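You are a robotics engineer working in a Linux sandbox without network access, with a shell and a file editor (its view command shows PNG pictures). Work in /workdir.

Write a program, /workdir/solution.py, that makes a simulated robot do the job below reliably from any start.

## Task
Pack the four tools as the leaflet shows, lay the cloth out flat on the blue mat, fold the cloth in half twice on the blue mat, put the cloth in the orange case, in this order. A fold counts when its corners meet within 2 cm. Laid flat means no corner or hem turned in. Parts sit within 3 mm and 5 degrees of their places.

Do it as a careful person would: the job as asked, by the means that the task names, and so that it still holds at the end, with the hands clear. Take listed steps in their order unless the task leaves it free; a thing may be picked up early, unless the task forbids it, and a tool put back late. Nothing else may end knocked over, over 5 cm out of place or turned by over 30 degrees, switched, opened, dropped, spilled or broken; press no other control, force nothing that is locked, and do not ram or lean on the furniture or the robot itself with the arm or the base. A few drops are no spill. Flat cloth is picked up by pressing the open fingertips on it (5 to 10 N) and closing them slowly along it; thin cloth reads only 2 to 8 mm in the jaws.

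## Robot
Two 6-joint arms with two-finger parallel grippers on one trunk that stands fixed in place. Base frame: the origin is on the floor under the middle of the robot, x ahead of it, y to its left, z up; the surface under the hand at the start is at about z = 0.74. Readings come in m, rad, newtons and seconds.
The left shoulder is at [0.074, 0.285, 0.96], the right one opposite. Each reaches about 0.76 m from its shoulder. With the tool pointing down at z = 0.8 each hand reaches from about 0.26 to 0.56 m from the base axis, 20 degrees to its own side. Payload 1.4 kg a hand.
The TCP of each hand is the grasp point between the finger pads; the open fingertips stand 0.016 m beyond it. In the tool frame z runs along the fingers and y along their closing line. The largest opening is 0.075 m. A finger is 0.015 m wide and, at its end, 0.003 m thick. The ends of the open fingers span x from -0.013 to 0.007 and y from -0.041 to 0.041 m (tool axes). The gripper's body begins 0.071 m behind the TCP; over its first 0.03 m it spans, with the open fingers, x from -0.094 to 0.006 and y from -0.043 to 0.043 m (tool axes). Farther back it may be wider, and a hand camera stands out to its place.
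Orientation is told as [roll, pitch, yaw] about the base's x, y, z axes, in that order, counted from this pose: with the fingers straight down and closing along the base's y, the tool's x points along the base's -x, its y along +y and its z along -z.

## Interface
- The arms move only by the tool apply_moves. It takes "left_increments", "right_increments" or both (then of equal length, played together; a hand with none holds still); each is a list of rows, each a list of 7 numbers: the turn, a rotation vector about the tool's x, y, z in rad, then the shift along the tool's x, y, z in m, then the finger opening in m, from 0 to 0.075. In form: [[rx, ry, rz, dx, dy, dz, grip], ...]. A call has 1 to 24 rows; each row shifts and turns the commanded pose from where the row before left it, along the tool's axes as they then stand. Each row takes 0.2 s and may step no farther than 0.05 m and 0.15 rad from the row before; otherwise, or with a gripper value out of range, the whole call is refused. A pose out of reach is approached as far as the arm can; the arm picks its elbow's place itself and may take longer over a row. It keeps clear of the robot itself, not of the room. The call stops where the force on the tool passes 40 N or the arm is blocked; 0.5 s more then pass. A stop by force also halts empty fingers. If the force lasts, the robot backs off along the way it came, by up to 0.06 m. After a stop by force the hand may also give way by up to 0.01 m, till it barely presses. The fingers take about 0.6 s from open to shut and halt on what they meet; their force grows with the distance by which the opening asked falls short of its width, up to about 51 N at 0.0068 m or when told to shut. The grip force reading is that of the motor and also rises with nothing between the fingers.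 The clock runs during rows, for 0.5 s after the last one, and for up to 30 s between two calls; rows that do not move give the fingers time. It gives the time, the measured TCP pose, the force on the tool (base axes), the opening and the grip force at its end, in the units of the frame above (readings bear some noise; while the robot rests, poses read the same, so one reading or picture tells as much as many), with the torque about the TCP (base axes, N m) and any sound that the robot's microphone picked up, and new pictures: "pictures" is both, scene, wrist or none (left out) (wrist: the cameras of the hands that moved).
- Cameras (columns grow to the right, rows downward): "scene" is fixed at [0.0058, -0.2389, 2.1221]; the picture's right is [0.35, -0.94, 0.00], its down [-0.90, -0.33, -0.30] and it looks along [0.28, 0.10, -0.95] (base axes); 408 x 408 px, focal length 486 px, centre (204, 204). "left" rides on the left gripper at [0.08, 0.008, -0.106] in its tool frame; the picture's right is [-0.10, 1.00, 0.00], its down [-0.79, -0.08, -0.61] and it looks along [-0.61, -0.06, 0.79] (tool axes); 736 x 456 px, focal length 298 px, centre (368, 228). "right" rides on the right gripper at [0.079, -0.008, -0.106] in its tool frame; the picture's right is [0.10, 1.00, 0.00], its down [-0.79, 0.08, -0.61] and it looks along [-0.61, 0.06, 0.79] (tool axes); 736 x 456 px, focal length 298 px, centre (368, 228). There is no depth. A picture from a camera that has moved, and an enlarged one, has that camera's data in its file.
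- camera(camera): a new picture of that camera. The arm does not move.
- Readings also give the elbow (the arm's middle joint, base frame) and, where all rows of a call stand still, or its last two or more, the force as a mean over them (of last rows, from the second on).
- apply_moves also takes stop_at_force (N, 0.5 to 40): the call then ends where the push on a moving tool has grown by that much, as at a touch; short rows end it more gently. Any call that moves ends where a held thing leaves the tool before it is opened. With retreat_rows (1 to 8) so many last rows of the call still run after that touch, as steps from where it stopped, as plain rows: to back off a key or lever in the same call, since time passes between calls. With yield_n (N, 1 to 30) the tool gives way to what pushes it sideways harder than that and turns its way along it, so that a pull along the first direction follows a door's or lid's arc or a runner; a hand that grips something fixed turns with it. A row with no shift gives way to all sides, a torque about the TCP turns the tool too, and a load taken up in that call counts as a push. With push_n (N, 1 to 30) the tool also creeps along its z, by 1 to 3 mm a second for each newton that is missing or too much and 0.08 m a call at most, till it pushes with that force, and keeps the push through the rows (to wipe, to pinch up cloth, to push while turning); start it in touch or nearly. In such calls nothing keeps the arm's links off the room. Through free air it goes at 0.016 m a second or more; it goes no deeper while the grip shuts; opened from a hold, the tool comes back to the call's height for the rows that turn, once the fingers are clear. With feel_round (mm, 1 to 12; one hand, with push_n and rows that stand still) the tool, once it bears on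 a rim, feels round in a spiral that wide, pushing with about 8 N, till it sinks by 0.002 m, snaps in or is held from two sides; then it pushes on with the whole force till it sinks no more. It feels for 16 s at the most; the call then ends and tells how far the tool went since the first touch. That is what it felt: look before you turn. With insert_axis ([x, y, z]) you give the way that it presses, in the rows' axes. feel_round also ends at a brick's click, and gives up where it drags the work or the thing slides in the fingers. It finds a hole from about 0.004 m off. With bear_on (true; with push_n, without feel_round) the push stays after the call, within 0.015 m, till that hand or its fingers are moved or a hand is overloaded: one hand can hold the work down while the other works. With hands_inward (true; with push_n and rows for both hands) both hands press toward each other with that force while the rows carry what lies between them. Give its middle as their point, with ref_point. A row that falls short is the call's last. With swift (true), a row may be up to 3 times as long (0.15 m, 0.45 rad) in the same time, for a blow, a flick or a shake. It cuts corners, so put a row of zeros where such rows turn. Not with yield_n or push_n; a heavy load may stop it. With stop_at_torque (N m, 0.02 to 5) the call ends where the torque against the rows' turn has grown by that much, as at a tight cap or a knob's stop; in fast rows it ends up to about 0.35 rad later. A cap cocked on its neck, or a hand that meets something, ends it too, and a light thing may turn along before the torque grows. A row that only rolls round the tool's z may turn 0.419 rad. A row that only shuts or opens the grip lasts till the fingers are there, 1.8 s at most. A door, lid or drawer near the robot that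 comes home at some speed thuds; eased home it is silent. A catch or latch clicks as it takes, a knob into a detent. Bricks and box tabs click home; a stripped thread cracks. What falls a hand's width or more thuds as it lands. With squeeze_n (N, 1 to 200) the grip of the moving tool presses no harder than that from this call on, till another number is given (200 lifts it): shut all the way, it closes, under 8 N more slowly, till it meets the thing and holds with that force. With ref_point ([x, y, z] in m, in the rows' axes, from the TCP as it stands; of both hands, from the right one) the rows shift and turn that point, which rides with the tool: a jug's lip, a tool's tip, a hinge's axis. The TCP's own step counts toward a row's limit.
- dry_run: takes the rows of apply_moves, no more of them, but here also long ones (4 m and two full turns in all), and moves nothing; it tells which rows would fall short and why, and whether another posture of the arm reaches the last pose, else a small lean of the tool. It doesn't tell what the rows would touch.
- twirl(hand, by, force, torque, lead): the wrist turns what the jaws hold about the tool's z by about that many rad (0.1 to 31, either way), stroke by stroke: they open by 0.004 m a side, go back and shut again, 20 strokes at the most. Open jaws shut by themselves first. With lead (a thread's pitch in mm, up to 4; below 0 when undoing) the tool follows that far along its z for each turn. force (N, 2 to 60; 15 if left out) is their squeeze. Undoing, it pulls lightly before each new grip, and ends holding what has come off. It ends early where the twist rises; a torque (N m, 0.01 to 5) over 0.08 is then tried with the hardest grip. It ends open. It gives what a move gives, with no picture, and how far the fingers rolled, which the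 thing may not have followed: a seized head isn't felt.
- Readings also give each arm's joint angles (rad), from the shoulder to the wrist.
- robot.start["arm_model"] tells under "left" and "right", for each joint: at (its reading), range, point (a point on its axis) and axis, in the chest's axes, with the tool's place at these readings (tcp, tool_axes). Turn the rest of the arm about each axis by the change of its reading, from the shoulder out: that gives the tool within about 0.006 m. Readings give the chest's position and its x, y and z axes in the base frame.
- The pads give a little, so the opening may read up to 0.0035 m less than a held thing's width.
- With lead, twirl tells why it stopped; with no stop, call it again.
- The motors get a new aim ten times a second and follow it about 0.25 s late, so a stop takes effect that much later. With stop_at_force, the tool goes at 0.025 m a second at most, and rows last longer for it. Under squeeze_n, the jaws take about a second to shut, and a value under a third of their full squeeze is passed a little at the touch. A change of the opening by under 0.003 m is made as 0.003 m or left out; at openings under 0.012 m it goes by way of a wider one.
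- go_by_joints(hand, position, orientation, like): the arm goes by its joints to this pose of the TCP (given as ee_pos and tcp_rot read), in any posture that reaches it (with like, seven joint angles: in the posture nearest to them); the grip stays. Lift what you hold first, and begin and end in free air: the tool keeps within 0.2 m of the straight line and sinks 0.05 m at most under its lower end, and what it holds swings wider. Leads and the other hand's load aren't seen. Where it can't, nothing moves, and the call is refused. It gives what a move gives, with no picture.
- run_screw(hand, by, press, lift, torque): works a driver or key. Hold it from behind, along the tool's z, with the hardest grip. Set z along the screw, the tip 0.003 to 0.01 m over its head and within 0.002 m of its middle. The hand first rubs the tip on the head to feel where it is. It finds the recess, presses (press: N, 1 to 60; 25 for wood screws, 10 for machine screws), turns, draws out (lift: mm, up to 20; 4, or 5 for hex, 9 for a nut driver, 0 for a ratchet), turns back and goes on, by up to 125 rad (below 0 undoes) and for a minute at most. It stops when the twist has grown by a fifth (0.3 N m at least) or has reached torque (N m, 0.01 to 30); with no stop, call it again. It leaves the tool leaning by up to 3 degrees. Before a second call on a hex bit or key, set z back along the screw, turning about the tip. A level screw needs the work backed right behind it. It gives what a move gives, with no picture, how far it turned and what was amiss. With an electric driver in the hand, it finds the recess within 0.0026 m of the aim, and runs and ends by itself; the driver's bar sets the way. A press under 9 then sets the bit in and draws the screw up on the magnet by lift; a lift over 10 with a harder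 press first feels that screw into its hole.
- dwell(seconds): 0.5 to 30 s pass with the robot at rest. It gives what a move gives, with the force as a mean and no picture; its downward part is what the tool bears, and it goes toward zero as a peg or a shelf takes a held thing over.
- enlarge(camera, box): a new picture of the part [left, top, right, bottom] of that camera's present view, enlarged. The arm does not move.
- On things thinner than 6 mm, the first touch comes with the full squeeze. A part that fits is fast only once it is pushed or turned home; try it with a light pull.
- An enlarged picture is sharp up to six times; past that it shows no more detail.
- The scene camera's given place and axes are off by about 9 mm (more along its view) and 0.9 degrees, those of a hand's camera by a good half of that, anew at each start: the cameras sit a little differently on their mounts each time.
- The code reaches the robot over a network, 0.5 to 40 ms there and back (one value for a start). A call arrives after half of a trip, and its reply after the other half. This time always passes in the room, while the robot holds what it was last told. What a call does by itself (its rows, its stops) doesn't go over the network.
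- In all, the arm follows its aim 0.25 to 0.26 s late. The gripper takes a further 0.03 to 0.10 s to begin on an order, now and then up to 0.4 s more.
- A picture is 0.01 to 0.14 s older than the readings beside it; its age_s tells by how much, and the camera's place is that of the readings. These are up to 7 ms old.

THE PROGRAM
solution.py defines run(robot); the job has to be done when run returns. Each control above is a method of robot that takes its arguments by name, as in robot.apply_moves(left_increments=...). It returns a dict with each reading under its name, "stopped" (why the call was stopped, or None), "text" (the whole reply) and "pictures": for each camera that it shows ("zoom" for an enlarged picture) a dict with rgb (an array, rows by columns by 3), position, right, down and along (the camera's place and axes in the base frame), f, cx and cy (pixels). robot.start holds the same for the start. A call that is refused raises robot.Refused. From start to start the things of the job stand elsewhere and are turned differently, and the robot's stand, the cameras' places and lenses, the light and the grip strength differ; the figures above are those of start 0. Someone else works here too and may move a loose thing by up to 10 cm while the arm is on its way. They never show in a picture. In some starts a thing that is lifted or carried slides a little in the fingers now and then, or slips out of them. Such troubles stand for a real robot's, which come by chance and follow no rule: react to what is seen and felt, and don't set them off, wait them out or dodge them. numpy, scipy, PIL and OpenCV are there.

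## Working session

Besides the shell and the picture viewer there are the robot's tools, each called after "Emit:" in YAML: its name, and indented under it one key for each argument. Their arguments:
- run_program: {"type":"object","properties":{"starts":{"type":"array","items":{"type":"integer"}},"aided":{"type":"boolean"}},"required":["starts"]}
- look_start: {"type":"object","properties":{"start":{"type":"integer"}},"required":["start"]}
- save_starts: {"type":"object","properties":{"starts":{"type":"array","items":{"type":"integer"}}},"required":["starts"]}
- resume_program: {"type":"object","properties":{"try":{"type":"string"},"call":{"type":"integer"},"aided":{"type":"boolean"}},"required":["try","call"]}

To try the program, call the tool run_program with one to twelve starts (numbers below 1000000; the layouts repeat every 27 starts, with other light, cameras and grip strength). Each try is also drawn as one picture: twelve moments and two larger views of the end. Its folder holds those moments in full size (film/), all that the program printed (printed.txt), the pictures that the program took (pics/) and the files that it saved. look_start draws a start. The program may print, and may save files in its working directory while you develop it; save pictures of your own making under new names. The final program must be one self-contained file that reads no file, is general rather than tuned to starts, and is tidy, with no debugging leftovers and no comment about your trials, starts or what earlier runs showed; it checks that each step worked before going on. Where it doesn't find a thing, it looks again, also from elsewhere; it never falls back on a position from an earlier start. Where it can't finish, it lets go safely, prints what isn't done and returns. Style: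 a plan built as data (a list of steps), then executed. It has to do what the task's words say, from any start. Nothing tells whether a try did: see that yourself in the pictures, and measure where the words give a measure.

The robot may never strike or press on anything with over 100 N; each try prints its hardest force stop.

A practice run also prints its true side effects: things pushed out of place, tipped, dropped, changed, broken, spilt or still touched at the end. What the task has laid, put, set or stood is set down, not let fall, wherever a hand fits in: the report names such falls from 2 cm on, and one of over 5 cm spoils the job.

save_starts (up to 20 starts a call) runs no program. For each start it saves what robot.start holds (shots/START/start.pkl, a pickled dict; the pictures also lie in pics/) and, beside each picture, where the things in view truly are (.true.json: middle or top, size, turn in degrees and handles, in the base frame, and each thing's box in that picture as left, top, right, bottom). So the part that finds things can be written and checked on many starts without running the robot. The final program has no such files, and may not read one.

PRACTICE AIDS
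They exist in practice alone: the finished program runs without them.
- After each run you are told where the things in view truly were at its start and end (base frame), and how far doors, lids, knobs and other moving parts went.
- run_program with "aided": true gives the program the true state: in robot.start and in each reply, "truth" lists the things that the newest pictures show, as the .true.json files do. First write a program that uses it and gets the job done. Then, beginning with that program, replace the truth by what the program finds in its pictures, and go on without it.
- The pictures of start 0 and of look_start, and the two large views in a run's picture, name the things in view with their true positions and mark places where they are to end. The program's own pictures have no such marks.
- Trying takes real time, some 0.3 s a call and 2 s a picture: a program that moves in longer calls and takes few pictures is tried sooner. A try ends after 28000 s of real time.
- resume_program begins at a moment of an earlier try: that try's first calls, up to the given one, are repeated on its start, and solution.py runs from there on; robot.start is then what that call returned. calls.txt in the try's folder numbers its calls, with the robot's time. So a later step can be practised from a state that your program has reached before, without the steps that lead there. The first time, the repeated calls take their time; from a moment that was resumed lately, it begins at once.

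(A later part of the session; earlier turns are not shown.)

```bash
cd /workdir/dev; cat src/60_sheet.py; cat src/75_fold.py
```

```text
# ------------------------------------------------------- the cloth's outline

CLOTH = 0.308
AHEAD = np.array([1.0, 0.0])


class Corner:
    """A convex point of the cloth's outline; its flaw is below one if it looks like a free corner."""

    def __init__(self, sheet, index):
        self.index, self.point = index, sheet.rim[index]
        self.stretches = [sheet.stretch(index, way) for way in (1, -1)]
        self.lengths = [norm(stretch[-1] - stretch[0]) for stretch in self.stretches]
        self.inward = unit(sum(unit(sheet.walk(index, way, 0.03)[-1] - self.point) for way in (1, -1)))
        fits = [self.fitted([sheet.walk(index, way, reach)[3:] for way in (1, -1)]) for reach in (0.045, 0.08)]
        self.flaw, self.angle, self.apex = min(fits, key=lambda fit: fit[0])

    def fitted(self, arms):
        ways = np.array([unit(arm[len(arm) // 2:].mean(0) - arm[:len(arm) // 2].mean(0)) for arm in arms])
        angle = np.arccos(np.clip(ways[0] @ ways[1], -1, 1))
        gaps = [normal @ (arm.mean(0) - self.point) for normal, arm in zip(left_of(ways), arms)]
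        apex = self.point + np.linalg.lstsq(left_of(ways), gaps, rcond=0.1)[0]
        bluntness = (self.point - apex) @ self.inward
        flaws = (angle - np.pi / 2) / 0.4, max(bluntness - 0.003, 0) / 0.008, max(0.06 - min(self.lengths), 0) / 0.03
        return np.linalg.norm(flaws), angle, apex


class Sheet:
    """The patch of the table that the cloth covers in all of some views; its rim runs anticlockwise."""

    CELL, RIM_STEP = 0.0015, 0.002
    ORIGIN, CELLS = np.array([0.15, -0.62]), (920, 420)

    def __init__(self, views, level=MAT_Z + 0.002):
        rows, columns = np.indices(self.CELLS)
        grid = at(self.ORIGIN + self.CELL * np.dstack([columns, rows]), level)
        cloth, self.bare = np.zeros(self.CELLS, bool), np.zeros(self.CELLS, bool)
        for view in views:
            pixels = view.pixels(grid)
            inside = ((pixels > 1) & (pixels < view.size - 2)).all(-1)
            pixels = pixels[inside]
            free, yellow = view.free(pixels), is_cloth(view.rgb)
            cloth[inside] |= free & (view.sample(yellow, pixels) > 0.5)
            self.bare[inside] |= free & (view.sample(~yellow & ~is_yellowish(view.rgb), pixels) > 0.5)
        found = patches(grown(grown(cloth & ~self.bare, -1), 1), 0.002 / self.CELL ** 2)
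        if not found:
            raise Trouble("the cloth is not in view")
        self.views, self.mask = views, ndimage.binary_fill_holes(found[0])
        self.area = self.mask.sum() * self.CELL ** 2
        inside, outside = (cv2.distanceTransform(m.astype(np.uint8), cv2.DIST_L2, 5) for m in (self.mask, ~self.mask))
        self.depths = (inside - outside) * self.CELL
        self.hidden = self.spots(grown(self.mask, 3) & grown(~cloth & ~self.bare & ~self.mask, -1))
        rim = ndimage.gaussian_filter1d(outline(self.mask)[0][::-1] * self.CELL + self.ORIGIN, 1.2, 0, mode="wrap")
        run = np.r_[0, np.cumsum(norm(np.diff(rim, axis=0)))]
        self.rim = np.array([np.interp(np.arange(0, run[-1], self.RIM_STEP), run, x) for x in rim.T]).T
        self.middle = self.spots(self.mask).mean(0)
        DBG.dump("sheet", dict(rim=self.rim, views=[getattr(v, "n", 0) for v in views], hidden=self.hidden))  #dbg

    def spots(self, mask):
        return self.ORIGIN + self.CELL * np.argwhere(mask)[:, ::-1]

    def depth(self, points):
        """How far points lie inside the rim."""
        cells = (np.asarray(points) - self.ORIGIN) / self.CELL
        return ndimage.map_coordinates(self.depths, [cells[..., 1], cells[..., 0]], order=1, mode="nearest")

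    def walk(self, index, way, length):
        return self.rim[(index + way * np.arange(int(length / self.RIM_STEP))) % len(self.rim)]

    def stretch(self, index, way):
        """The rim from a point on, for as long as it runs straight."""
        points = self.walk(index, way, 1.25 * CLOTH)
        offsets = points - points[0]
        chords = unit(offsets)
        strays = np.abs(np.tril(left_of(chords) @ offsets.T)).max(1)
        bent = np.flatnonzero(strays > 0.008 + 0.03 * norm(offsets))
        if not len(bent):
            return points
        last = np.abs(offsets[:bent[0]] @ left_of(chords[bent[0]])).argmax()
        return points[:max(last, bent[0] - 20, 2) + 1]

    def corners(self):
        back, ahead = (unit(np.roll(self.rim, k, 0) - self.rim) for k in (9, -9))
        turn = np.arctan2((left_of(-back) * ahead).sum(1), (-back * ahead).sum(1))
        peaks = (turn == ndimage.maximum_filter1d(turn, 21, mode="wrap")) & (turn > 0.6)
        return [Corner(self, index) for index in np.flatnonzero(peaks)]

    def footing(self, tips, sideways, reach):
        """The least shift that puts fingertips, lying along sideways, wholly on the cloth."""
        ends = np.vstack([tips + 0.007 * sideways, tips - 0.007 * sideways])
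        shifts = box(*[np.arange(-reach, reach + 1e-6, 0.002)] * 2, (0,))[:, :2]
        depth = self.depth(ends + shifts[:, None]).min(1)
        return shifts[(norm(shifts) + 6 * np.maximum(0.006 - depth, 0)).argmin()]

    def frame(self, ahead=AHEAD):
        """The corners of the least rectangle around the rim, anticlockwise from the near right one, facing ahead."""
        points = cv2.boxPoints(cv2.minAreaRect((self.rim * 1000).astype(np.float32))) / 1000.0
        offsets = points - points.mean(0)
        return points[np.argsort(wrap(bearing(offsets) - bearing(ahead)))]

    def quad(self, ahead=AHEAD):
        """The rim's outermost points toward the frame's corners."""
        frame = self.frame(ahead)
        outward = unit(frame - np.roll(frame, 1, 0)) + unit(frame - np.roll(frame, -1, 0))
        return self.rim[(self.rim @ outward.T).argmax(0)]

    def square(self, ahead=AHEAD):
        """Where the lines meet that run along the middle parts of the four sides; curled corners do not shift them."""
        frame, lines = self.frame(ahead), []
        for start, end in zip(frame, np.roll(frame, -1, 0)):
            way = unit(end - start)
            run, depth = (self.rim - start) @ way, (self.rim - start) @ left_of(way)
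            near = (np.abs(run / norm(end - start) - 0.5) < 0.36) & (depth < 0.04)
            run, depth, weights = run[near], depth[near], None
            for _ in range(3):
                slope, offset = np.polyfit(run, depth, 1, w=weights)
                weights = 1 / (1 + np.maximum(depth - slope * run - offset, 0) / 0.002)
            normal = left_of(way + slope * left_of(way))
            lines.append(np.r_[normal, normal @ (start + offset * left_of(way))])
        return np.array([np.linalg.solve(pair[:, :2], pair[:, 2]) for pair in np.stack([np.roll(lines, 1, 0), lines], 1)])

    def side_middle(self, ahead, side):
        """The rim's point halfway along the right, far, left or near side (0 to 3), and the way inward from it."""
        start, end = np.roll(self.square(ahead), -side, 0)[:2]
        middle, inward = (start + end) / 2, left_of(unit(end - start))
        return middle - self.depth([middle + 0.01 * inward])[0] * inward + 0.01 * inward, inward

    def sides(self, ahead=AHEAD):
        """The lengths of the quad's right, far, left and near side, and how far the rim caves in and bulges at each."""
        quad = self.quad(ahead)
        depths = self.depth(np.linspace(quad, np.roll(quad, -1, 0), 21, axis=1)[:, 2:-2])
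        DBG.log("sides", *[np.round(x * 1000).astype(int) for x in (norm(np.roll(quad, -1, 0) - quad), -depths.min(1), depths.max(1))], round(self.area / CLOTH ** 2, 3), np.round(self.middle, 3))  #dbg
        return norm(np.roll(quad, -1, 0) - quad), -depths.min(1), depths.max(1)

    def differs(self, view, near, radius=0.06):
        """Whether a new view shows the cloth elsewhere around a spot."""
        points = near + box(*[np.linspace(-radius, radius, 25)] * 2, (0,))[:, :2]
        depth, pixels = self.depth(points), view.pixels(at(points, MAT_Z))
        inside = view.free(pixels) & (depth > 0.006)
        return (inside & (view.sample(is_cloth(view.rgb), pixels) < 0.5)).sum() > max(5, 0.2 * inside.sum())


# ------------------------------------------------ folding and stowing the cloth

WIDE, FIRM = 0.044, 18.0
SLANT, SPINEWARD = along(np.radians([55, -55]))


def check_fold(sheet, ahead, breadth):
    """Make sure that the outline is half a cloth long toward ahead, and of the given breadth."""
    lengths, dents, _ = sheet.sides(ahead)
    errors = lengths - [CLOTH / 2, breadth, CLOTH / 2, breadth]
    if errors.min() < -0.03 or errors.max() > 0.025 or dents.max() > 0.02:
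        raise Trouble("the fold is not neat")
    return sheet


def fold_once(rig, sheet):
    """Lift the cloth by its middle line and lay it down doubled, at a slant that lets both hands get at it again."""
    sides = {"right": sheet.side_middle(AHEAD, 0), "left": sheet.side_middle(AHEAD, 2)}
    take_cloth(rig, sheet, [Pinch(hand, spot + 0.014 * inward, left_of(inward), 2 * inward, play=0.1, leeway=0.0)
                            for hand, (spot, inward) in sides.items()], [(WIDE, FIRM)], exactly=True)
    DBG.cloth("pinched"); rig.look("left", learn=False); rig.look("right", learn=False)  #dbg
    site = site_on_mat(rig, [0.385, 0.02 + rig.mat[1] / 3], (np.abs(left_of(SLANT)) / 2 + SLANT / 4) * CLOTH)
    lay_out(rig, CLOTH / 2 - 0.015, site + (CLOTH / 4 - 0.015) * SLANT, SLANT, left_of(SLANT), slack=-0.004, floor=0.008)
    topple_ridge(rig, SIDE, SLANT)
    return watch_mat(rig)


def edge_seen(view, spot, inward, level=MAT_Z):
    """Where the cloth begins on the line through a spot, by the mean of the places of two open fingers."""
    steps = np.arange(-0.04, 0.06, 0.0005)
    lines = spot + np.multiply.outer([-WIDE / 2, WIDE / 2], left_of(inward))[:, None] + steps[:, None] * inward
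    pixels = view.pixels(at(lines, level))
    yellow = view.sample(is_yellowish(view.rgb), pixels) > 0.5
    if yellow[:, 0].any() or not (yellow.any(1) | ~view.free(pixels).all(1)).all():
        raise Trouble("the cloth has been moved")
    return spot + np.where(yellow.any(1), steps[yellow.argmax(1)], 0.01).mean() * inward


def toe_pose(spot, R):
    """The TCP's place when the narrow side of the fingertips stands on the mat at a spot."""
    return at(spot, MAT_Z) - R @ [TOE, 0.0, TIP]


def toe_of(arm):
    return arm.pose[0] + arm.pose[1] @ [TOE, 0.0, TIP]


def push_upper_layer(rig, R, spot, stroke):
    """Stroke the upper layer back from the doubled cloth's open edge."""
    arm, p = rig.arms["right"], toe_pose(spot, R)
    press_down(rig, {"right": (p, R)}, 5.0)
    start = at(arm.pose[0], p[2])
    rig.go("right", *arm.pressing(start + at(stroke, 0.0), R, 5.0, 2.5 * unit(stroke)), step=0.007, rest=1)
    DBG.log("pushed", np.round((start - p) * 1000), round((arm.pose[0] - start)[:2] @ unit(stroke), 4))  #dbg
    rig.go("right", arm.pose[0] + 0.02 * UP, R, step=0.02)
    DBG.cloth("bared")  #dbg


def take_open_edge(rig, R, edge, inward):
    """Pinch the doubled cloth at its open edge. A pinch takes only the layer that it stands on, so bare the lower one."""
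    def gauge(error):
        toe = toe_of(arm)
        inside = (toe[:2] - edge_seen(rig.look("right", learn=False), toe[:2], inward, toe[2] - 0.001)) @ inward
        return error + (inside - foothold - error @ inward) * inward

    arm = rig.arms["right"]
    edge = edge_seen(rig.look("right", learn=False), edge, inward)
    for foothold, stroke in ((0.0035, 0.018), (0.002, 0.012), (0.003, 0.012)):
        push_upper_layer(rig, R, edge + (0.042 - stroke) * inward, stroke * inward)
        poses = {"right": (toe_pose(edge + foothold * inward, R), R)}
        press_down(rig, poses, FIRM, True, gauge)
        edge = toe_of(arm)[:2] - foothold * inward
        rig.look("right", window=(248,125,488,274))  #dbg
        close_on_cloth(rig, poses, {"right": np.zeros(3)}, WIDE, FIRM)
        rig.look("right", window=(248,125,488,274))  #dbg
        rig.shift(poses, 0.025 * UP, step=0.02, rest=1)
        view = rig.look("right", learn=False)
        beneath = place((*edge, bearing(inward)), box(np.linspace(0.012, 0.022, 5), np.linspace(-0.015, 0.015, 9), (MAT_Z,)))
        left_behind = view.sample(is_yellowish(view.rgb), view.pixels(beneath)).mean()
        DBG.log("beneath", round(left_behind, 2), arm.opening); DBG.cloth("edge")  #dbg
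        if arm.holding and left_behind < 0.9:
            return
        unpinch(rig)
        rig.go("right", toe_pose(edge, R) + 0.03 * UP, R, WIDE)
    raise Trouble("the lower layer could not be pinched")


def fold_again(rig, sheet):
    """Lift the doubled cloth by its short middle line and lay it down in four layers."""
    (edge, inward), (crease, back) = sheet.side_middle(SLANT, 3), sheet.side_middle(SLANT, 1)
    plan = plan_pinches(rig, sheet, [
        Pinch("right", edge + 0.014 * inward, left_of(inward), 2 * inward, play=0.1, leeway=0.0, tilt=0.4),
        Pinch("left", crease + 0.012 * back, left_of(back), 0.5 * back, play=0.1, leeway=0.0)], WIDE, 0.02 * inward, FIRM)
    if plan is None:
        raise Trouble("the hands have no room at the doubled cloth")
    poses = plan[0]
    rig.travel({hand: (p + 0.035 * UP, R, WIDE) for hand, (p, R) in poses.items()}, rest=1)
    take_open_edge(rig, poses.pop("right")[1], edge, inward)
    R = poses["left"][1]
    crease = edge_seen(rig.look("left", learn=False), crease, back, MAT_Z + 0.002)
    poses = {"left": (toe_pose(crease + 0.003 * back, R), R)}
    press_down(rig, poses, FIRM, exactly=True)
    rig.look("left", window=(248,125,488,274))  #dbg
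    close_on_cloth(rig, poses, {"left": np.zeros(3)}, WIDE, FIRM)
    rig.look("left", window=(248,125,488,274))  #dbg
    rig.shift(poses, 0.025 * UP, step=0.02)
    DBG.cloth("pinched"); rig.look("right", learn=False); rig.look("left", learn=False)  #dbg
    site = site_on_mat(rig, [max(rig.mat[0] - 0.06, 0.35), 0.02 + 0.7 * rig.mat[1]], CLOTH / 4 + 0.03)
    lay_out(rig, CLOTH / 2 - 0.015, site + (CLOTH / 4 - 0.015) * SPINEWARD, SPINEWARD, left_of(SPINEWARD), slack=-0.004, floor=0.008)
    rig.look("right", learn=False); rig.look("left", learn=False)  #dbg
    rig.shift(SIDE, np.zeros(3), grip=0.026, rows=2, rest=1)
    rig.shift(SIDE, 0.07 * UP, step=0.018)
    DBG.cloth("released")  #dbg
    return watch_mat(rig)


def take_spine(rig, sheet, width=0.034, bank=0.9):
    """Bank the right hand, push its lower finger along the mat to the folded cloth's spine, and shut it there."""
    def pose(angles, inside, height=0.0):
        R = aim(*parts(angles))
        lower_tip = turned(R, np.array([0.0, 0.0, TIP]) - np.sign(R[..., 2, 1:2]) * [0.0, width / 2 + 0.0035, 0.0])
        return at(spine + inside * inward, MAT_Z + height) - lower_tip + TOE * np.abs(R[..., 2, :1]) * UP, R

    def cost(angles):
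        postures = np.array([arm.joints_for(*pose(angles, *where)) for where in ((-0.015, 0.03), (0.012, 0.0))])
        return (norm((angles - wanted) / [0.5, 0.3, 0.5]) ** 2
                + 6 * rig.lack({"right": postures}, width, gap=0.014, slack=0.05).max(0) ** 2)

    arm, (spine, inward) = rig.arms["right"], sheet.side_middle(SPINEWARD, 1)
    wanted = np.array([bearing(-left_of(inward)), 0.0, bank])
    angles = minimise(cost, [wanted], 0.2)
    DBG.log("scoop", np.round(np.degrees(angles - wanted)), round(cost(angles), 2))  #dbg
    rig.travel({"right": (*pose(angles, -0.015, 0.035), width)}, rest=1)
    if sheet.differs(rig.look("right", learn=False), spine):
        raise Trouble("the cloth has been moved")
    press_down(rig, {"right": pose(angles, -0.012)}, 2.5)
    inside = 0.012
    for _ in range(3):
        rig.go("right", *arm.pressing(*pose(angles, inside), 2.5, 2.0 * inward), step=0.007, rest=1)
        short = (pose(angles, 0.004)[0] - arm.pose[0])[:2] @ inward
        DBG.log("slid", round(short, 4))  #dbg
        if short < 0.004:
            break
        inside += min(short, 0.012)
    rig.look("right", window=(248,125,488,274))  #dbg
    rig.set_grip("right", 0.0, rest=2)
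    rig.carry([{"right": (arm.tip + at(0.008 * inward, 0.025), (angles[0], 0, 0.3))}], step=0.02, rest=1)
    if not arm.holding:
        raise Trouble("the folded cloth could not be pinched")
    return inward


def stow_cloth(rig, sheet, middle):
    """Draw the folded cloth by its spine over the rim into the case, so low that it trails flat."""
    rig.park("left")
    inward = take_spine(rig, sheet)
    rig.look("right", learn=False); DBG.cloth("taken")  #dbg
    arm, way, drag = rig.arms["right"], -left_of(AHEAD), 0.12
    tail, last_tail = arm.tip[:2] + drag * inward, middle + (CLOTH / 4 - 0.01 - drag) * way
    reach = norm(last_tail - tail)
    curve = interpolate.CubicHermiteSpline([0, 1], [tail, last_tail], [-0.7 * reach * inward, 1.3 * reach * way])
    heading, stops = attitude(arm.pose[1])[0] - bearing(-inward), []
    for share in np.linspace(0, 1, 16)[1:]:
        forward_way = unit(curve(share, 1))
        spot = curve(share) + drag * forward_way
        height = np.interp((spot - middle) @ way, [-0.19, -0.13, -0.03, 0.03, 0.06], [0.04, 0.07, 0.075, 0.045, 0.012])
        stops.append({"right": (at(spot, MAT_Z + height), heading + bearing(forward_way))})
    carry_cloth(rig, stops, step=0.018)
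    rig.shift(["right"], np.zeros(3), grip=0.03, rows=2, rest=1)
    rig.shift(["right"], 0.08 * UP, step=0.018)
    DBG.cloth("stowed")  #dbg
```

```bash
cd /workdir/dev; cat src/70_cloth.py
```

```text
# ------------------------------------------------------- handling the cloth

HEM = 0.008
PINCH_TRIES = ((0.040, 8.5), (0.048, 10.0), (0.058, 10.0))


class Pinch:
    """A place to take the cloth, closing along a line give or take play.

    From a side, the outer finger stands just inside spot and does all the closing; else spot is their middle.
    The fingers may stand up to leeway from there so as to be wholly on the cloth. Lean lowers the outer finger.
    """

    def __init__(self, hand, spot, closing, wide_side=(0, 0), from_side=False, play=0.5, leeway=0.012, tilt=0.0,
                 lean=0.0):
        self.hand, self.spot, self.closing, self.wide_side = hand, spot, closing, np.asarray(wide_side)
        self.from_side, self.play, self.leeway, self.tilt, self.lean = from_side, play, leeway, tilt, lean

    def middle(self, width):
        return self.spot + self.from_side * self.closing * (width / 2 + HEM)

    def pose(self, middle, heading, tilt):
        R = aim(heading, tilt, self.lean * np.sign(left_of(along(heading)) @ self.closing))
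        return at(np.broadcast_to(middle, R.shape[:-2] + (2,)), MAT_Z + TOE * np.abs(np.sin(tilt))) - TIP * R[..., 2], R

    def draw(self, R, width):
        """The hand's shift while it closes, which leaves the inner finger and the cloth under it at rest."""
        return self.from_side * np.sign(R[..., :2, 1] @ self.closing)[..., None] * R[..., 1] * width / 2

    def awkwardness(self, heading, tilt):
        turn = wrap(heading - bearing(left_of(self.closing)), np.pi)
        return (0.4 * (turn / self.play) ** 2 + (tilt - self.tilt) ** 2
                + 0.5 * (norm(self.wide_side) - along(heading) @ self.wide_side))


def plan_pinches(rig, sheet, pinches, width=PINCH_TRIES[0][0], stroke=(0.0, 0.0), force=10.0):
    """Poses by hand for one pinch or for two at once, and how awkward they are; None if there are none."""
    middles = [pinch.middle(width) for pinch in pinches]

    def poses(angles):
        return {pinch.hand: pinch.pose(middles[k], *parts(angles[..., k, :])) for k, pinch in enumerate(pinches)}

    def lack(angles):
        postures, commands = {}, {}
        for pinch, (p, R) in zip(pinches, poses(angles).values()):
            arm = rig.arms[pinch.hand]
            q = arm.joints_for(np.array([p + 0.035 * UP, p, p + pinch.draw(R, width) + at(stroke, 0.0)]), R)
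            postures[pinch.hand], commands[pinch.hand] = q, np.concatenate([q[:1], arm.strained(q[1:], -force * UP)])
        return rig.lack(postures, width, gap=0.014, slack=0.05, commands=commands).max(0)

    def cost(angles):
        return 6 * lack(angles) ** 2 + sum(pinch.awkwardness(*parts(angles[..., k, :])) for k, pinch in enumerate(pinches))

    choices = [[(bearing(pinch.closing) + side * np.pi / 2, tilt) for side in (-1, 1) for tilt in (-0.45, -0.2, 0, 0.2, 0.45)]
               for pinch in pinches]
    best = minimise(cost, list(itertools.product(*choices)), [[pinch.play, 0.2] for pinch in pinches], count=60)
    for k, pinch in enumerate(pinches):
        tips = middles[k] + np.outer([-0.5, 0.5], left_of(along(best[k, 0]))) * (width + 0.003)
        middles[k] = middles[k] + sheet.footing(tips, along(best[k, 0]), pinch.leeway)
    if lack(best) > 0.6:
        best = minimise(cost, [best], 0.08, rounds=3, count=60)
    DBG.log("plan", np.round(np.degrees(best)).tolist(), round(lack(best), 2), round(cost(best), 2))  #dbg
    return (poses(best), cost(best)) if lack(best) < 0.8 and cost(best) < 7 else None


def press_down(rig, poses, newtons, exactly=False, gauge=None):
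    """From just above, set the fingertips down at poses and press; exactly, by trial touches that show how far they miss.

    A gauge may tell how far a hand misses, given how far the readings say that it does.
    """
    def pressing(force):
        return {hand: (*rig.arms[hand].pressing(p - misses[hand], R, force), None) for hand, (p, R) in poses.items()}

    def descent():
        return [{hand: (p - misses[hand] + height * UP, R, None) for hand, (p, R) in poses.items()}
                for height in (0.014, 0.004)] + [pressing(3.0)]

    misses, stops = dict.fromkeys(poses, np.zeros(3)), None
    for _ in range(exactly * (3 if gauge else 2)):
        rig.trace(descent(), step=0.02, rest=1)
        errors = {hand: at((gauge or np.array)((rig.arms[hand].pose[0] - p)[:2]), 0.0) for hand, (p, R) in poses.items()}
        DBG.log("touch", {h: np.round(e[:2] * 1000, 1).tolist() for h, e in errors.items()})  #dbg
        if max(map(norm, errors.values())) < 0.0023:
            stops = []
            break
        misses = {hand: misses[hand] + 0.9 * np.clip(errors[hand], -0.012, 0.012) for hand in poses}
    rig.trace((descent() if stops is None else stops) + [pressing(newtons)], step=0.02, rest=1)
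    DBG.log("pressed", newtons, {h: np.round((rig.arms[h].pose[0] - poses[h][0]) * 1000).tolist() for h in poses})  #dbg


def close_on_cloth(rig, poses, draws, width, force):
    """Shut the pressing fingers; if the robot stops, press again before going on."""
    def pressing(shares, grip):
        return {hand: (*rig.arms[hand].pressing(p + shares[hand] * draws[hand], R, force, 100 * draws[hand]), grip)
                for hand, (p, R) in poses.items()}

    poses = {hand: (at(rig.arms[hand].pose[0], p[2]), R) for hand, (p, R) in poses.items()}
    for _ in range(3):
        rows = 1 + int(max(rig.arms[hand].grip for hand in poses) / 0.0065) * any(draw.any() for draw in draws.values())
        if rig.trace([pressing(dict.fromkeys(poses, 1.0), 0.0)], rows=rows, rest=2):
            break
        rig.trace([pressing({hand: 1 - rig.arms[hand].grip / width for hand in poses}, None)], rows=2)
    DBG.log("shut", {h: (rig.arms[h].opening, np.round((rig.arms[h].pose[0] - poses[h][0] - draws[h]) * 1000).tolist()) for h in poses})  #dbg


def take_cloth(rig, sheet, pinches, tries=PINCH_TRIES, exactly=False):
    """Pinch the cloth and lift it a little."""
    for width, force in tries:
        plan = plan_pinches(rig, sheet, pinches, width, force=force)
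        if plan is None:
            break
        poses = plan[0]
        rig.travel({hand: (p + 0.035 * UP, R, width) for hand, (p, R) in poses.items()})
        for hand, (p, R) in poses.items():
            if sheet.differs(rig.look(hand, learn=False), p[:2]):
                raise Trouble("the cloth has been moved")
        press_down(rig, poses, force, exactly)
        if pinches[0].lean: rig.look("right", window=(248,125,488,274))  #dbg
        close_on_cloth(rig, poses, {pinch.hand: pinch.draw(poses[pinch.hand][1], width) for pinch in pinches}, width, force)
        if pinches[0].lean: rig.look("right", window=(248,125,488,274))  #dbg
        rig.shift(poses, 0.025 * UP, step=0.02, rest=1)
        DBG.log("PINCH", width, {h: (rig.arms[h].opening, np.round(np.degrees(attitude(R)[:2])).tolist(), np.round(p[:2], 3).tolist()) for h, (p, R) in poses.items()})  #dbg
        pinches = [pinch for pinch in pinches if not rig.arms[pinch.hand].holding]
        if not pinches:
            return
    raise Trouble("the cloth could not be pinched")


def carry_cloth(rig, stops, **options):
    """Take the cloth through stops of {hand: (fingertips, heading)}."""
    rig.carry([{hand: (tip, (heading, 0, 0)) for hand, (tip, heading) in stop.items()} for stop in stops], **options)
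    if not all(rig.arms[hand].holding for hand in stops[0]):
        raise Trouble("the cloth slipped out of the fingers")


def lay_out(rig, depth, end, way, across, slack=None, floor=0.024):
    """Let the cloth hang to a depth between the hands, and draw it out along way till their middle is at end.

    The left hand ends to the across side. Unless a slack is given, the cloth is pulled till it is taut.
    """
    def hands_line():
        return (rig.arms["left"].tip - rig.arms["right"].tip)[:2]

    def stop(point, span, share=1.0):
        half = at(along(bearing(line) + share * turn) * span / 2, 0.0)
        return {hand: (point + SIDE[hand] * half, headings[hand] + share * turn) for hand in SIDE}

    middle, line = (rig.arms["left"].tip + rig.arms["right"].tip) / 2, hands_line()
    turn = wrap(bearing(across) - bearing(line))
    headings = {hand: attitude(arm.pose[1])[0] for hand, arm in rig.arms.items()}
    span = norm(line) - (slack or 0.0)
    start = end - way * (depth + 0.06)
    start[0] = np.clip(start[0], 0.235 + abs(across[0]) * span / 2, rig.mat[0] + 0.21 - abs(across[0]) * span / 2)
    top = MAT_Z + depth + 0.045
    carry_cloth(rig, [stop(at(middle[:2] + (start - middle[:2]) * u ** 2, middle[2] + (top - middle[2]) * np.sin(u * np.pi / 2)),
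                           span, min(1.0, 1.3 * u)) for u in np.linspace(0.15, 1, 6)], rest=2)
    for _ in range(4 * (slack is None)):
        span = norm(hands_line()) + 0.055
        carry_cloth(rig, [stop(at(start, top), span)], step=0.012, rest=1)
        DBG.log("stretch", round(span, 3), round(norm(hands_line()), 3))  #dbg
        if span - norm(hands_line()) > 0.024 or span > 1.4 * CLOTH:
            span = norm(hands_line()) + 0.016
            break
    DBG.cloth("hung")  #dbg
    carry_cloth(rig, [stop(at(start + share * (end - start), MAT_Z + z), span) for share, z in (
        (0.0, depth + 0.02), (0.3, 0.72 * depth), (0.6, 0.36 * depth + floor / 3), (0.87, floor + 0.006), (1.0, floor))],
        step=0.028)
    DBG.cloth("laid")  #dbg
    return norm(hands_line())


def topple_ridge(rig, hands, outward, **options):
    """Open so that the inner finger stays and then brushes the pinched ridge over."""
    rig.shift(hands, at(0.02 * outward, 0.0), grip=0.04, rows=4, rest=1, **options)
    rig.shift(hands, at(0.025 * outward, 0.006), at(0.03 * outward, 0.06), step=0.018, **options)
    DBG.cloth("released")  #dbg


def press_hem_flat(rig, sheet, outward, width=0.046, force=6.0):
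    """Set the pinched corners down, press them, and open while drawing them outward."""
    stroke = (width / 2 + 0.012) * outward
    starts = {hand: arm.tip[:2] - 0.012 * outward for hand, arm in rig.arms.items()}
    plan = plan_pinches(rig, sheet, [Pinch(hand, start + stroke, outward, -8 * rig.arms[hand].pose[1][:2, 0], play=0.6, leeway=0.0)
                                     for hand, start in starts.items()], width)
    if plan is None:
        return topple_ridge(rig, SIDE, outward)
    rig.trace([{hand: (*rig.arms[hand].pressing(p - at(stroke, 0.0), R, force), 0.0) for hand, (p, R) in plan[0].items()}],
              step=0.012, rest=1)
    rig.trace([{hand: (*rig.arms[hand].pressing(p, R, force, 2.0 * outward), width) for hand, (p, R) in plan[0].items()}],
              rows=8, rest=2)
    rig.shift(SIDE, 0.06 * UP, step=0.025)
    DBG.cloth("released")  #dbg


def stroke_cloth(rig, sheet, touches, stroke, width=0.004, force=5.5):
    """Press fingertips on the cloth and draw them along by stroke. Tells whether they had room for it."""
    length, way = norm(stroke), unit(stroke)
    plan = plan_pinches(rig, sheet, touches, width, stroke)
    if plan is None:
        return False
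    poses = plan[0]
    rig.travel({hand: (p + 0.035 * UP, R, width) for hand, (p, R) in poses.items()})
    press_down(rig, poses, force, exactly=True)
    starts, pulls = {hand: rig.arms[hand].tip[:2] for hand in poses}, dict.fromkeys(poses, 0.6 * force)
    for _ in range(3):
        rig.trace([{hand: (*rig.arms[hand].pressing(p + at(stroke, 0.0), R, force, pulls[hand] * way), None)
                    for hand, (p, R) in poses.items()}], step=0.012, rest=1)
        shorts = {hand: length - (rig.arms[hand].tip[:2] - starts[hand]) @ way for hand in poses}
        DBG.log("stroke", round(length, 3), np.round(list(shorts.values()), 3))  #dbg
        if max(shorts.values()) < 0.004:
            break
        pulls = {hand: pulls[hand] + np.clip(150 * shorts[hand], 0, 2.5) for hand in poses}
    rig.shift(poses, 0.035 * UP, step=0.025)
    DBG.cloth("stroked")  #dbg
    return True


def unpinch(rig, width=0.044):
    """Set pinched ridges down and spread them again."""
    poses = {hand: arm.pressing(arm.pose[0] + (MAT_Z + 0.004 - arm.tip[2]) * UP, arm.pose[1], 5.0)
             for hand, arm in rig.arms.items() if arm.holding}
    if poses:
        rig.trace([{hand: (*pose, None) for hand, pose in poses.items()}], step=0.015)
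        rig.trace([{hand: (*pose, width) for hand, pose in poses.items()}], rows=5, rest=1)
        rig.shift(poses, 0.05 * UP)


def put_cloth_down(rig):
    """Lower whatever the hands still hold of the cloth onto the mat and let go."""
    rig.recover()
    holding = [hand for hand, arm in rig.arms.items() if arm.holding]
    if all(rig.arms[hand].tip[2] < 0.80 for hand in holding):
        return unpinch(rig)
    for hand in holding:
        arm = rig.arms[hand]
        if not rig.arms[OTHER[hand]].holding:
            rig.park(OTHER[hand])
        near_mat = np.clip(arm.tip[:2], rig.mat[:2] - [0.06, 0.12], rig.mat[:2] + [0.12, 0.2])
        stops = np.linspace(arm.tip, at(near_mat, MAT_Z + 0.02), 5)[1:]
        rig.carry([{hand: (tip, (attitude(arm.pose[1])[0], 0, 0))} for tip in stops])
        rig.set_grip(hand, 0.03, rest=1)
        rig.shift([hand], 0.07 * UP)


def patch_of_table(middle, half_x, half_y):
    spots = at(middle, MAT_Z) + box(np.linspace(-half_x, half_x, 5), np.linspace(-half_y, half_y, 5), (0,))
    return spots[spots[:, 0] > 0.19]


def complete_sheet(rig, views, hands):
    """The cloth's outline, with more views of whatever part of it is hidden."""
    sheet = Sheet(views)
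    for _ in range(2):
        if len(sheet.hidden) < 12:
            break
        spots = at(sheet.hidden[::len(sheet.hidden) // 12], MAT_Z)
        hand = min(hands, key=lambda h: norm(spots.mean(0) - shoulder(h)))
        sheet = Sheet(sheet.views + [rig.survey(hand, spots, (0.25, 0.45), upright=2)])
    return sheet


def watch_mat(rig):
    """The cloth's outline as both hands see it from above the mat's near side."""
    poses, _ = rig.posed({hand: ([0.285, 0.8 * rig.mat[1] + 0.115 * SIDE[hand], 1.0], (0, 0, 0)) for hand in SIDE},
                         {hand: (None, DOWN) for hand in SIDE})
    rig.travel({hand: (*pose, 0.0) for hand, pose in poses.items()}, rest=1)
    views = [rig.look(hand) for hand in SIDE]
    try:
        return complete_sheet(rig, views, SIDE)
    except Trouble:
        return find_cloth(rig)


def watch_patch(rig, hand, patch):
    """The cloth's outline on a patch of the table, from two sides."""
    view = rig.survey(hand, patch, (0.25, 0.45), upright=2)
    return Sheet([view, rig.survey(hand, patch, (0.25, 0.45), upright=2, away_from=[view.p])])


def find_cloth(rig):
    """Look for the cloth beside the mat and on it."""
    rig.park("right")
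    for shift in ([0.0, 0.33], [0.0, 0.05], [0.1, 0.45], [-0.05, 0.55]):
        view = rig.survey("left", patch_of_table(rig.mat[:2] + shift, 0.15, 0.17), (0.3, 0.5), upright=2)
        try:
            rough = Sheet([view])
        except Trouble:
            continue
        spots = at(rough.rim[::len(rough.rim) // 20], MAT_Z)
        return complete_sheet(rig, [view, rig.survey("left", spots, (0.3, 0.5), upright=2, away_from=[view.p])], ["left"])
    raise Trouble("the cloth is nowhere to be seen")


# -------------------------------------------------------- spreading the cloth

def site_on_mat(rig, wanted, half):
    """The place nearest to a wanted one at which a thing of some half size lies on the mat."""
    play = np.maximum(MAT_HALF - half - 0.014, 0)
    return np.clip(wanted, rig.mat[:2] - play, rig.mat[:2] + play)


def cloth_site(rig):
    return site_on_mat(rig, [0.40, max(0.0, 0.02 + rig.mat[1] / 2)], CLOTH / 2)


def hem_pinch(hand, corner, other_end, inward, doubled):
    """A pinch at one end of an edge whose ridge runs along that edge; farther in, it takes only the top layer."""
    deep = 0.022 * (doubled and corner.angle > 1.15)
    way = unit(other_end - corner.point)
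    return Pinch(hand, corner.point + (0.014 + deep) * way + deep * inward, inward, 0.3 * way, from_side=True, leeway=0.024)


def lay_by_hem(rig, sheet, way):
    """Lay the cloth, held at both ends of an edge, at its site or a little beyond. Gives the side that trailed."""
    hem, site = 0.048, cloth_site(rig) + 0.04 * np.maximum(way, 0)
    lay_out(rig, CLOTH - hem, site + way * (CLOTH / 2 - hem - 0.012), way, left_of(AHEAD))
    press_hem_flat(rig, sheet, way)
    return -way


def open_crumple(rig, sheet, tried):
    """Find an edge of a crumpled cloth and lay it out by that edge. Gives the side that trailed.

    Drawn out by a tip, the cloth ends in a corner; spread between tip and corner, a third corner trails.
    """
    rig.park("right")
    tips = sorted(sheet.corners(), key=lambda c: min(c.flaw, 0.9 + 0.5 * c.angle) - 8 * norm(c.point - sheet.middle)
                  + sum(norm(c.point - spot) < 0.03 for spot in tried))
    pinches = (Pinch("left", tip.point + 0.02 * tip.inward, left_of(tip.inward), -0.3 * tip.inward, play=1.0) for tip in tips)
    pinch = next((pinch for pinch in pinches if plan_pinches(rig, sheet, [pinch])), None)
    if pinch is None:
        raise Trouble("no tip of the cloth is in reach")
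    tried.append(pinch.spot)
    take_cloth(rig, sheet, [pinch])
    left, y = rig.arms["left"], max(rig.mat[1] - 0.17, -0.13)
    heading = attitude(left.pose[1])[0]
    carry_cloth(rig, [{"left": stop} for stop in (
        (at(left.tip, 0.86), heading), ((0.18 + left.tip[0] / 2, left.tip[1], 1.02), heading / 2),
        ((0.36, (left.tip[1] + y) / 2, 1.13), 0.0), ((0.33, y + 0.04, 1.16), -0.3), ((0.32, y, 1.15), -0.4))], rest=2)
    carry_cloth(rig, [{"left": stop} for stop in (
        ((0.34, y + 0.07, 1.09), -0.2), ((0.38, y + 0.19, 0.99), 0.3), ((0.42, y + 0.3, 0.87), 0.8), ((0.45, y + 0.39, 0.77), 1.2))])
    DBG.cloth("drawn")  #dbg

    sheet = watch_patch(rig, "right", patch_of_table([0.35, y + 0.1], 0.09, 0.11))
    tail = Corner(sheet, int(norm(sheet.rim - left.tip[:2]).argmax()))
    side = int(tail.lengths[1] > tail.lengths[0])
    edge = tail.stretches[side]
    spot = edge[min(len(edge) - 8, 25)] if len(edge) > 20 else tail.point
    inward = unit(unit(left.tip[:2] - spot) + (1 - 2 * side) * left_of(unit(edge[-1] - edge[0])))
    take_cloth(rig, sheet, [Pinch("right", spot + 0.02 * inward, left_of(inward), play=1.2, leeway=0.016)])
    y = max(rig.mat[1] + 0.03, 0.02)
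    span = lay_out(rig, 0.22, np.array([0.30, y]), -AHEAD, left_of(AHEAD))
    topple_ridge(rig, ["right"], -AHEAD)

    sheet = watch_patch(rig, "right", patch_of_table([0.46, y], 0.09, 0.13))
    corners = [c for c in sheet.corners() if norm(c.point - left.tip[:2]) > 0.15] or sheet.corners()
    apex = max(corners, key=lambda c: c.point[0] - 0.015 * min(c.flaw, 2) + 0.2 * min(norm(c.point - left.tip[:2]), CLOTH))
    DBG.log("apex", round(span, 3), np.round(apex.point, 3), round(apex.flaw, 1))  #dbg
    inward = left_of(unit(left.tip[:2] - apex.point))
    take_cloth(rig, sheet, [hem_pinch("right", apex, left.tip[:2], inward, span > 1.12 * CLOTH)])
    return lay_by_hem(rig, sheet, AHEAD)


def likely_edges(sheet, trailing):
    """Pairs of corners, with the cloth on their left, likeliest to be the ends of an edge first."""
    hindmost = (sheet.rim @ trailing).max()
    edges = []
    for first, second in itertools.permutations(sheet.corners(), 2):
        ends = np.array([first.point, second.point])
        length, inward = norm(ends[1] - ends[0]), left_of(unit(ends[1] - ends[0]))
        beyond = ((ends[0] - sheet.rim) @ inward).max()
        doubt = (2 * abs(length - CLOTH) + 1.2 * beyond + 0.02 * (min(first.flaw, 2.5) + min(second.flaw, 2.5))
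                 + 0.1 * (hindmost - ends @ trailing).sum())
        if length > 0.19 and doubt < 0.3:
            edges.append((doubt, first, second))
    return [edge[1:] for edge in sorted(edges, key=lambda edge: edge[0])]


def lay_by_edge(rig, sheet, trailing):
    """Lift the cloth by both ends of an edge and lay it on its site. Gives the side that trailed, or None."""
    for ends in likely_edges(sheet, trailing)[:4]:
        inward = left_of(unit(ends[1].point - ends[0].point))
        shares = [(("right", "left"), AHEAD), (("left", "right"), -AHEAD)][::1 if inward[0] < 0 else -1]
        for hands, way in shares[:1 if abs(inward[0]) > 0.6 else 2]:
            pinches = [hem_pinch(hands[k], ends[k], ends[1 - k].point, inward, sheet.area < 0.62 * CLOTH ** 2) for k in (0, 1)]
            if plan_pinches(rig, sheet, pinches):
                DBG.log("edge", np.round([c.point for c in ends], 3).tolist(), way[0])  #dbg
                take_cloth(rig, sheet, pinches)
                return lay_by_hem(rig, sheet, way)
    return None


def slide_cloth(rig, sheet, stroke):
    """Press on the edge that faces a way and draw the cloth along, which also unrolls what is turned under behind."""
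    way = unit(stroke)
    right, left = sheet.quad(way)[1:3]
    shares = ({hand: 0.5 + 0.28 * SIDE[hand] * np.sign(way[0]) for hand in SIDE} if abs(way[0]) > 0.7
              else {"left" if way[1] > 0 else "right": 0.5})
    DBG.log("slide", np.round(stroke, 3))  #dbg
    return stroke_cloth(rig, sheet, [Pinch(hand, right + share * (left - right) - 0.014 * way, unit(left - right), play=0.4, leeway=0.03)
                                     for hand, share in shares.items()], stroke, 0.07, 6.0)


def overhang(rig, sheet):
    """How far the cloth reaches over the mat's border, along x and along y."""
    return (np.abs(place((0, 0, -rig.mat[2]), sheet.rim - rig.mat[:2])) - MAT_HALF).max(0)


def spread_cloth(rig, sheet):
    """Lay the cloth out, again and again if need be, till its outline is a whole square on the mat."""
    tried, slides = [], 0
    trailing = -AHEAD if (np.abs(sheet.middle - rig.mat[:2]) < MAT_HALF).all() else None
    for _ in range(16):
        lengths, dents, bulges = sheet.sides()
        frame, offset = sheet.frame(), cloth_site(rig) - sheet.middle
        square = (sheet.area > 0.88 * CLOTH ** 2 and lengths.min() > CLOTH - 0.05 and lengths.max() < CLOTH + 0.025
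                  and abs(bearing(frame[1] - frame[0])) < 0.25)
        flat = (square and sheet.area > 0.96 * CLOTH ** 2 and lengths.min() > CLOTH - 0.013 and dents.max() < 0.009
                and bulges.max() < 0.013)
        astray = np.maximum(overhang(rig, sheet) + 0.003, np.abs(offset) - 0.04)
        if flat and astray.max() < 0:
            return sheet
        stroke = None
        if flat:
            stroke = np.clip(offset, -0.07, 0.07) * np.eye(2)[astray.argmax()]
        elif square and slides < 2 and trailing is not None and lengths[1::2].max() > CLOTH - 0.013:
            stroke = 0.05 * trailing
        try:
            slides += 1
            if stroke is None or slides > 4 or not slide_cloth(rig, sheet, stroke):
                slides = 0
                trailing = None if trailing is None else lay_by_edge(rig, sheet, trailing)
                if trailing is None:
                    trailing = open_crumple(rig, sheet, tried)
        except Trouble as trouble:
            DBG.log("TROUBLE", trouble, where(trouble))  #dbg
            put_cloth_down(rig)
            trailing = AHEAD if trailing is None else trailing
        sheet = watch_mat(rig)
        DBG.checkpoint(sheet_views=[v.n for v in sheet.views], trailing=trailing)  #dbg
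    raise Trouble("the cloth does not lie flat")
```

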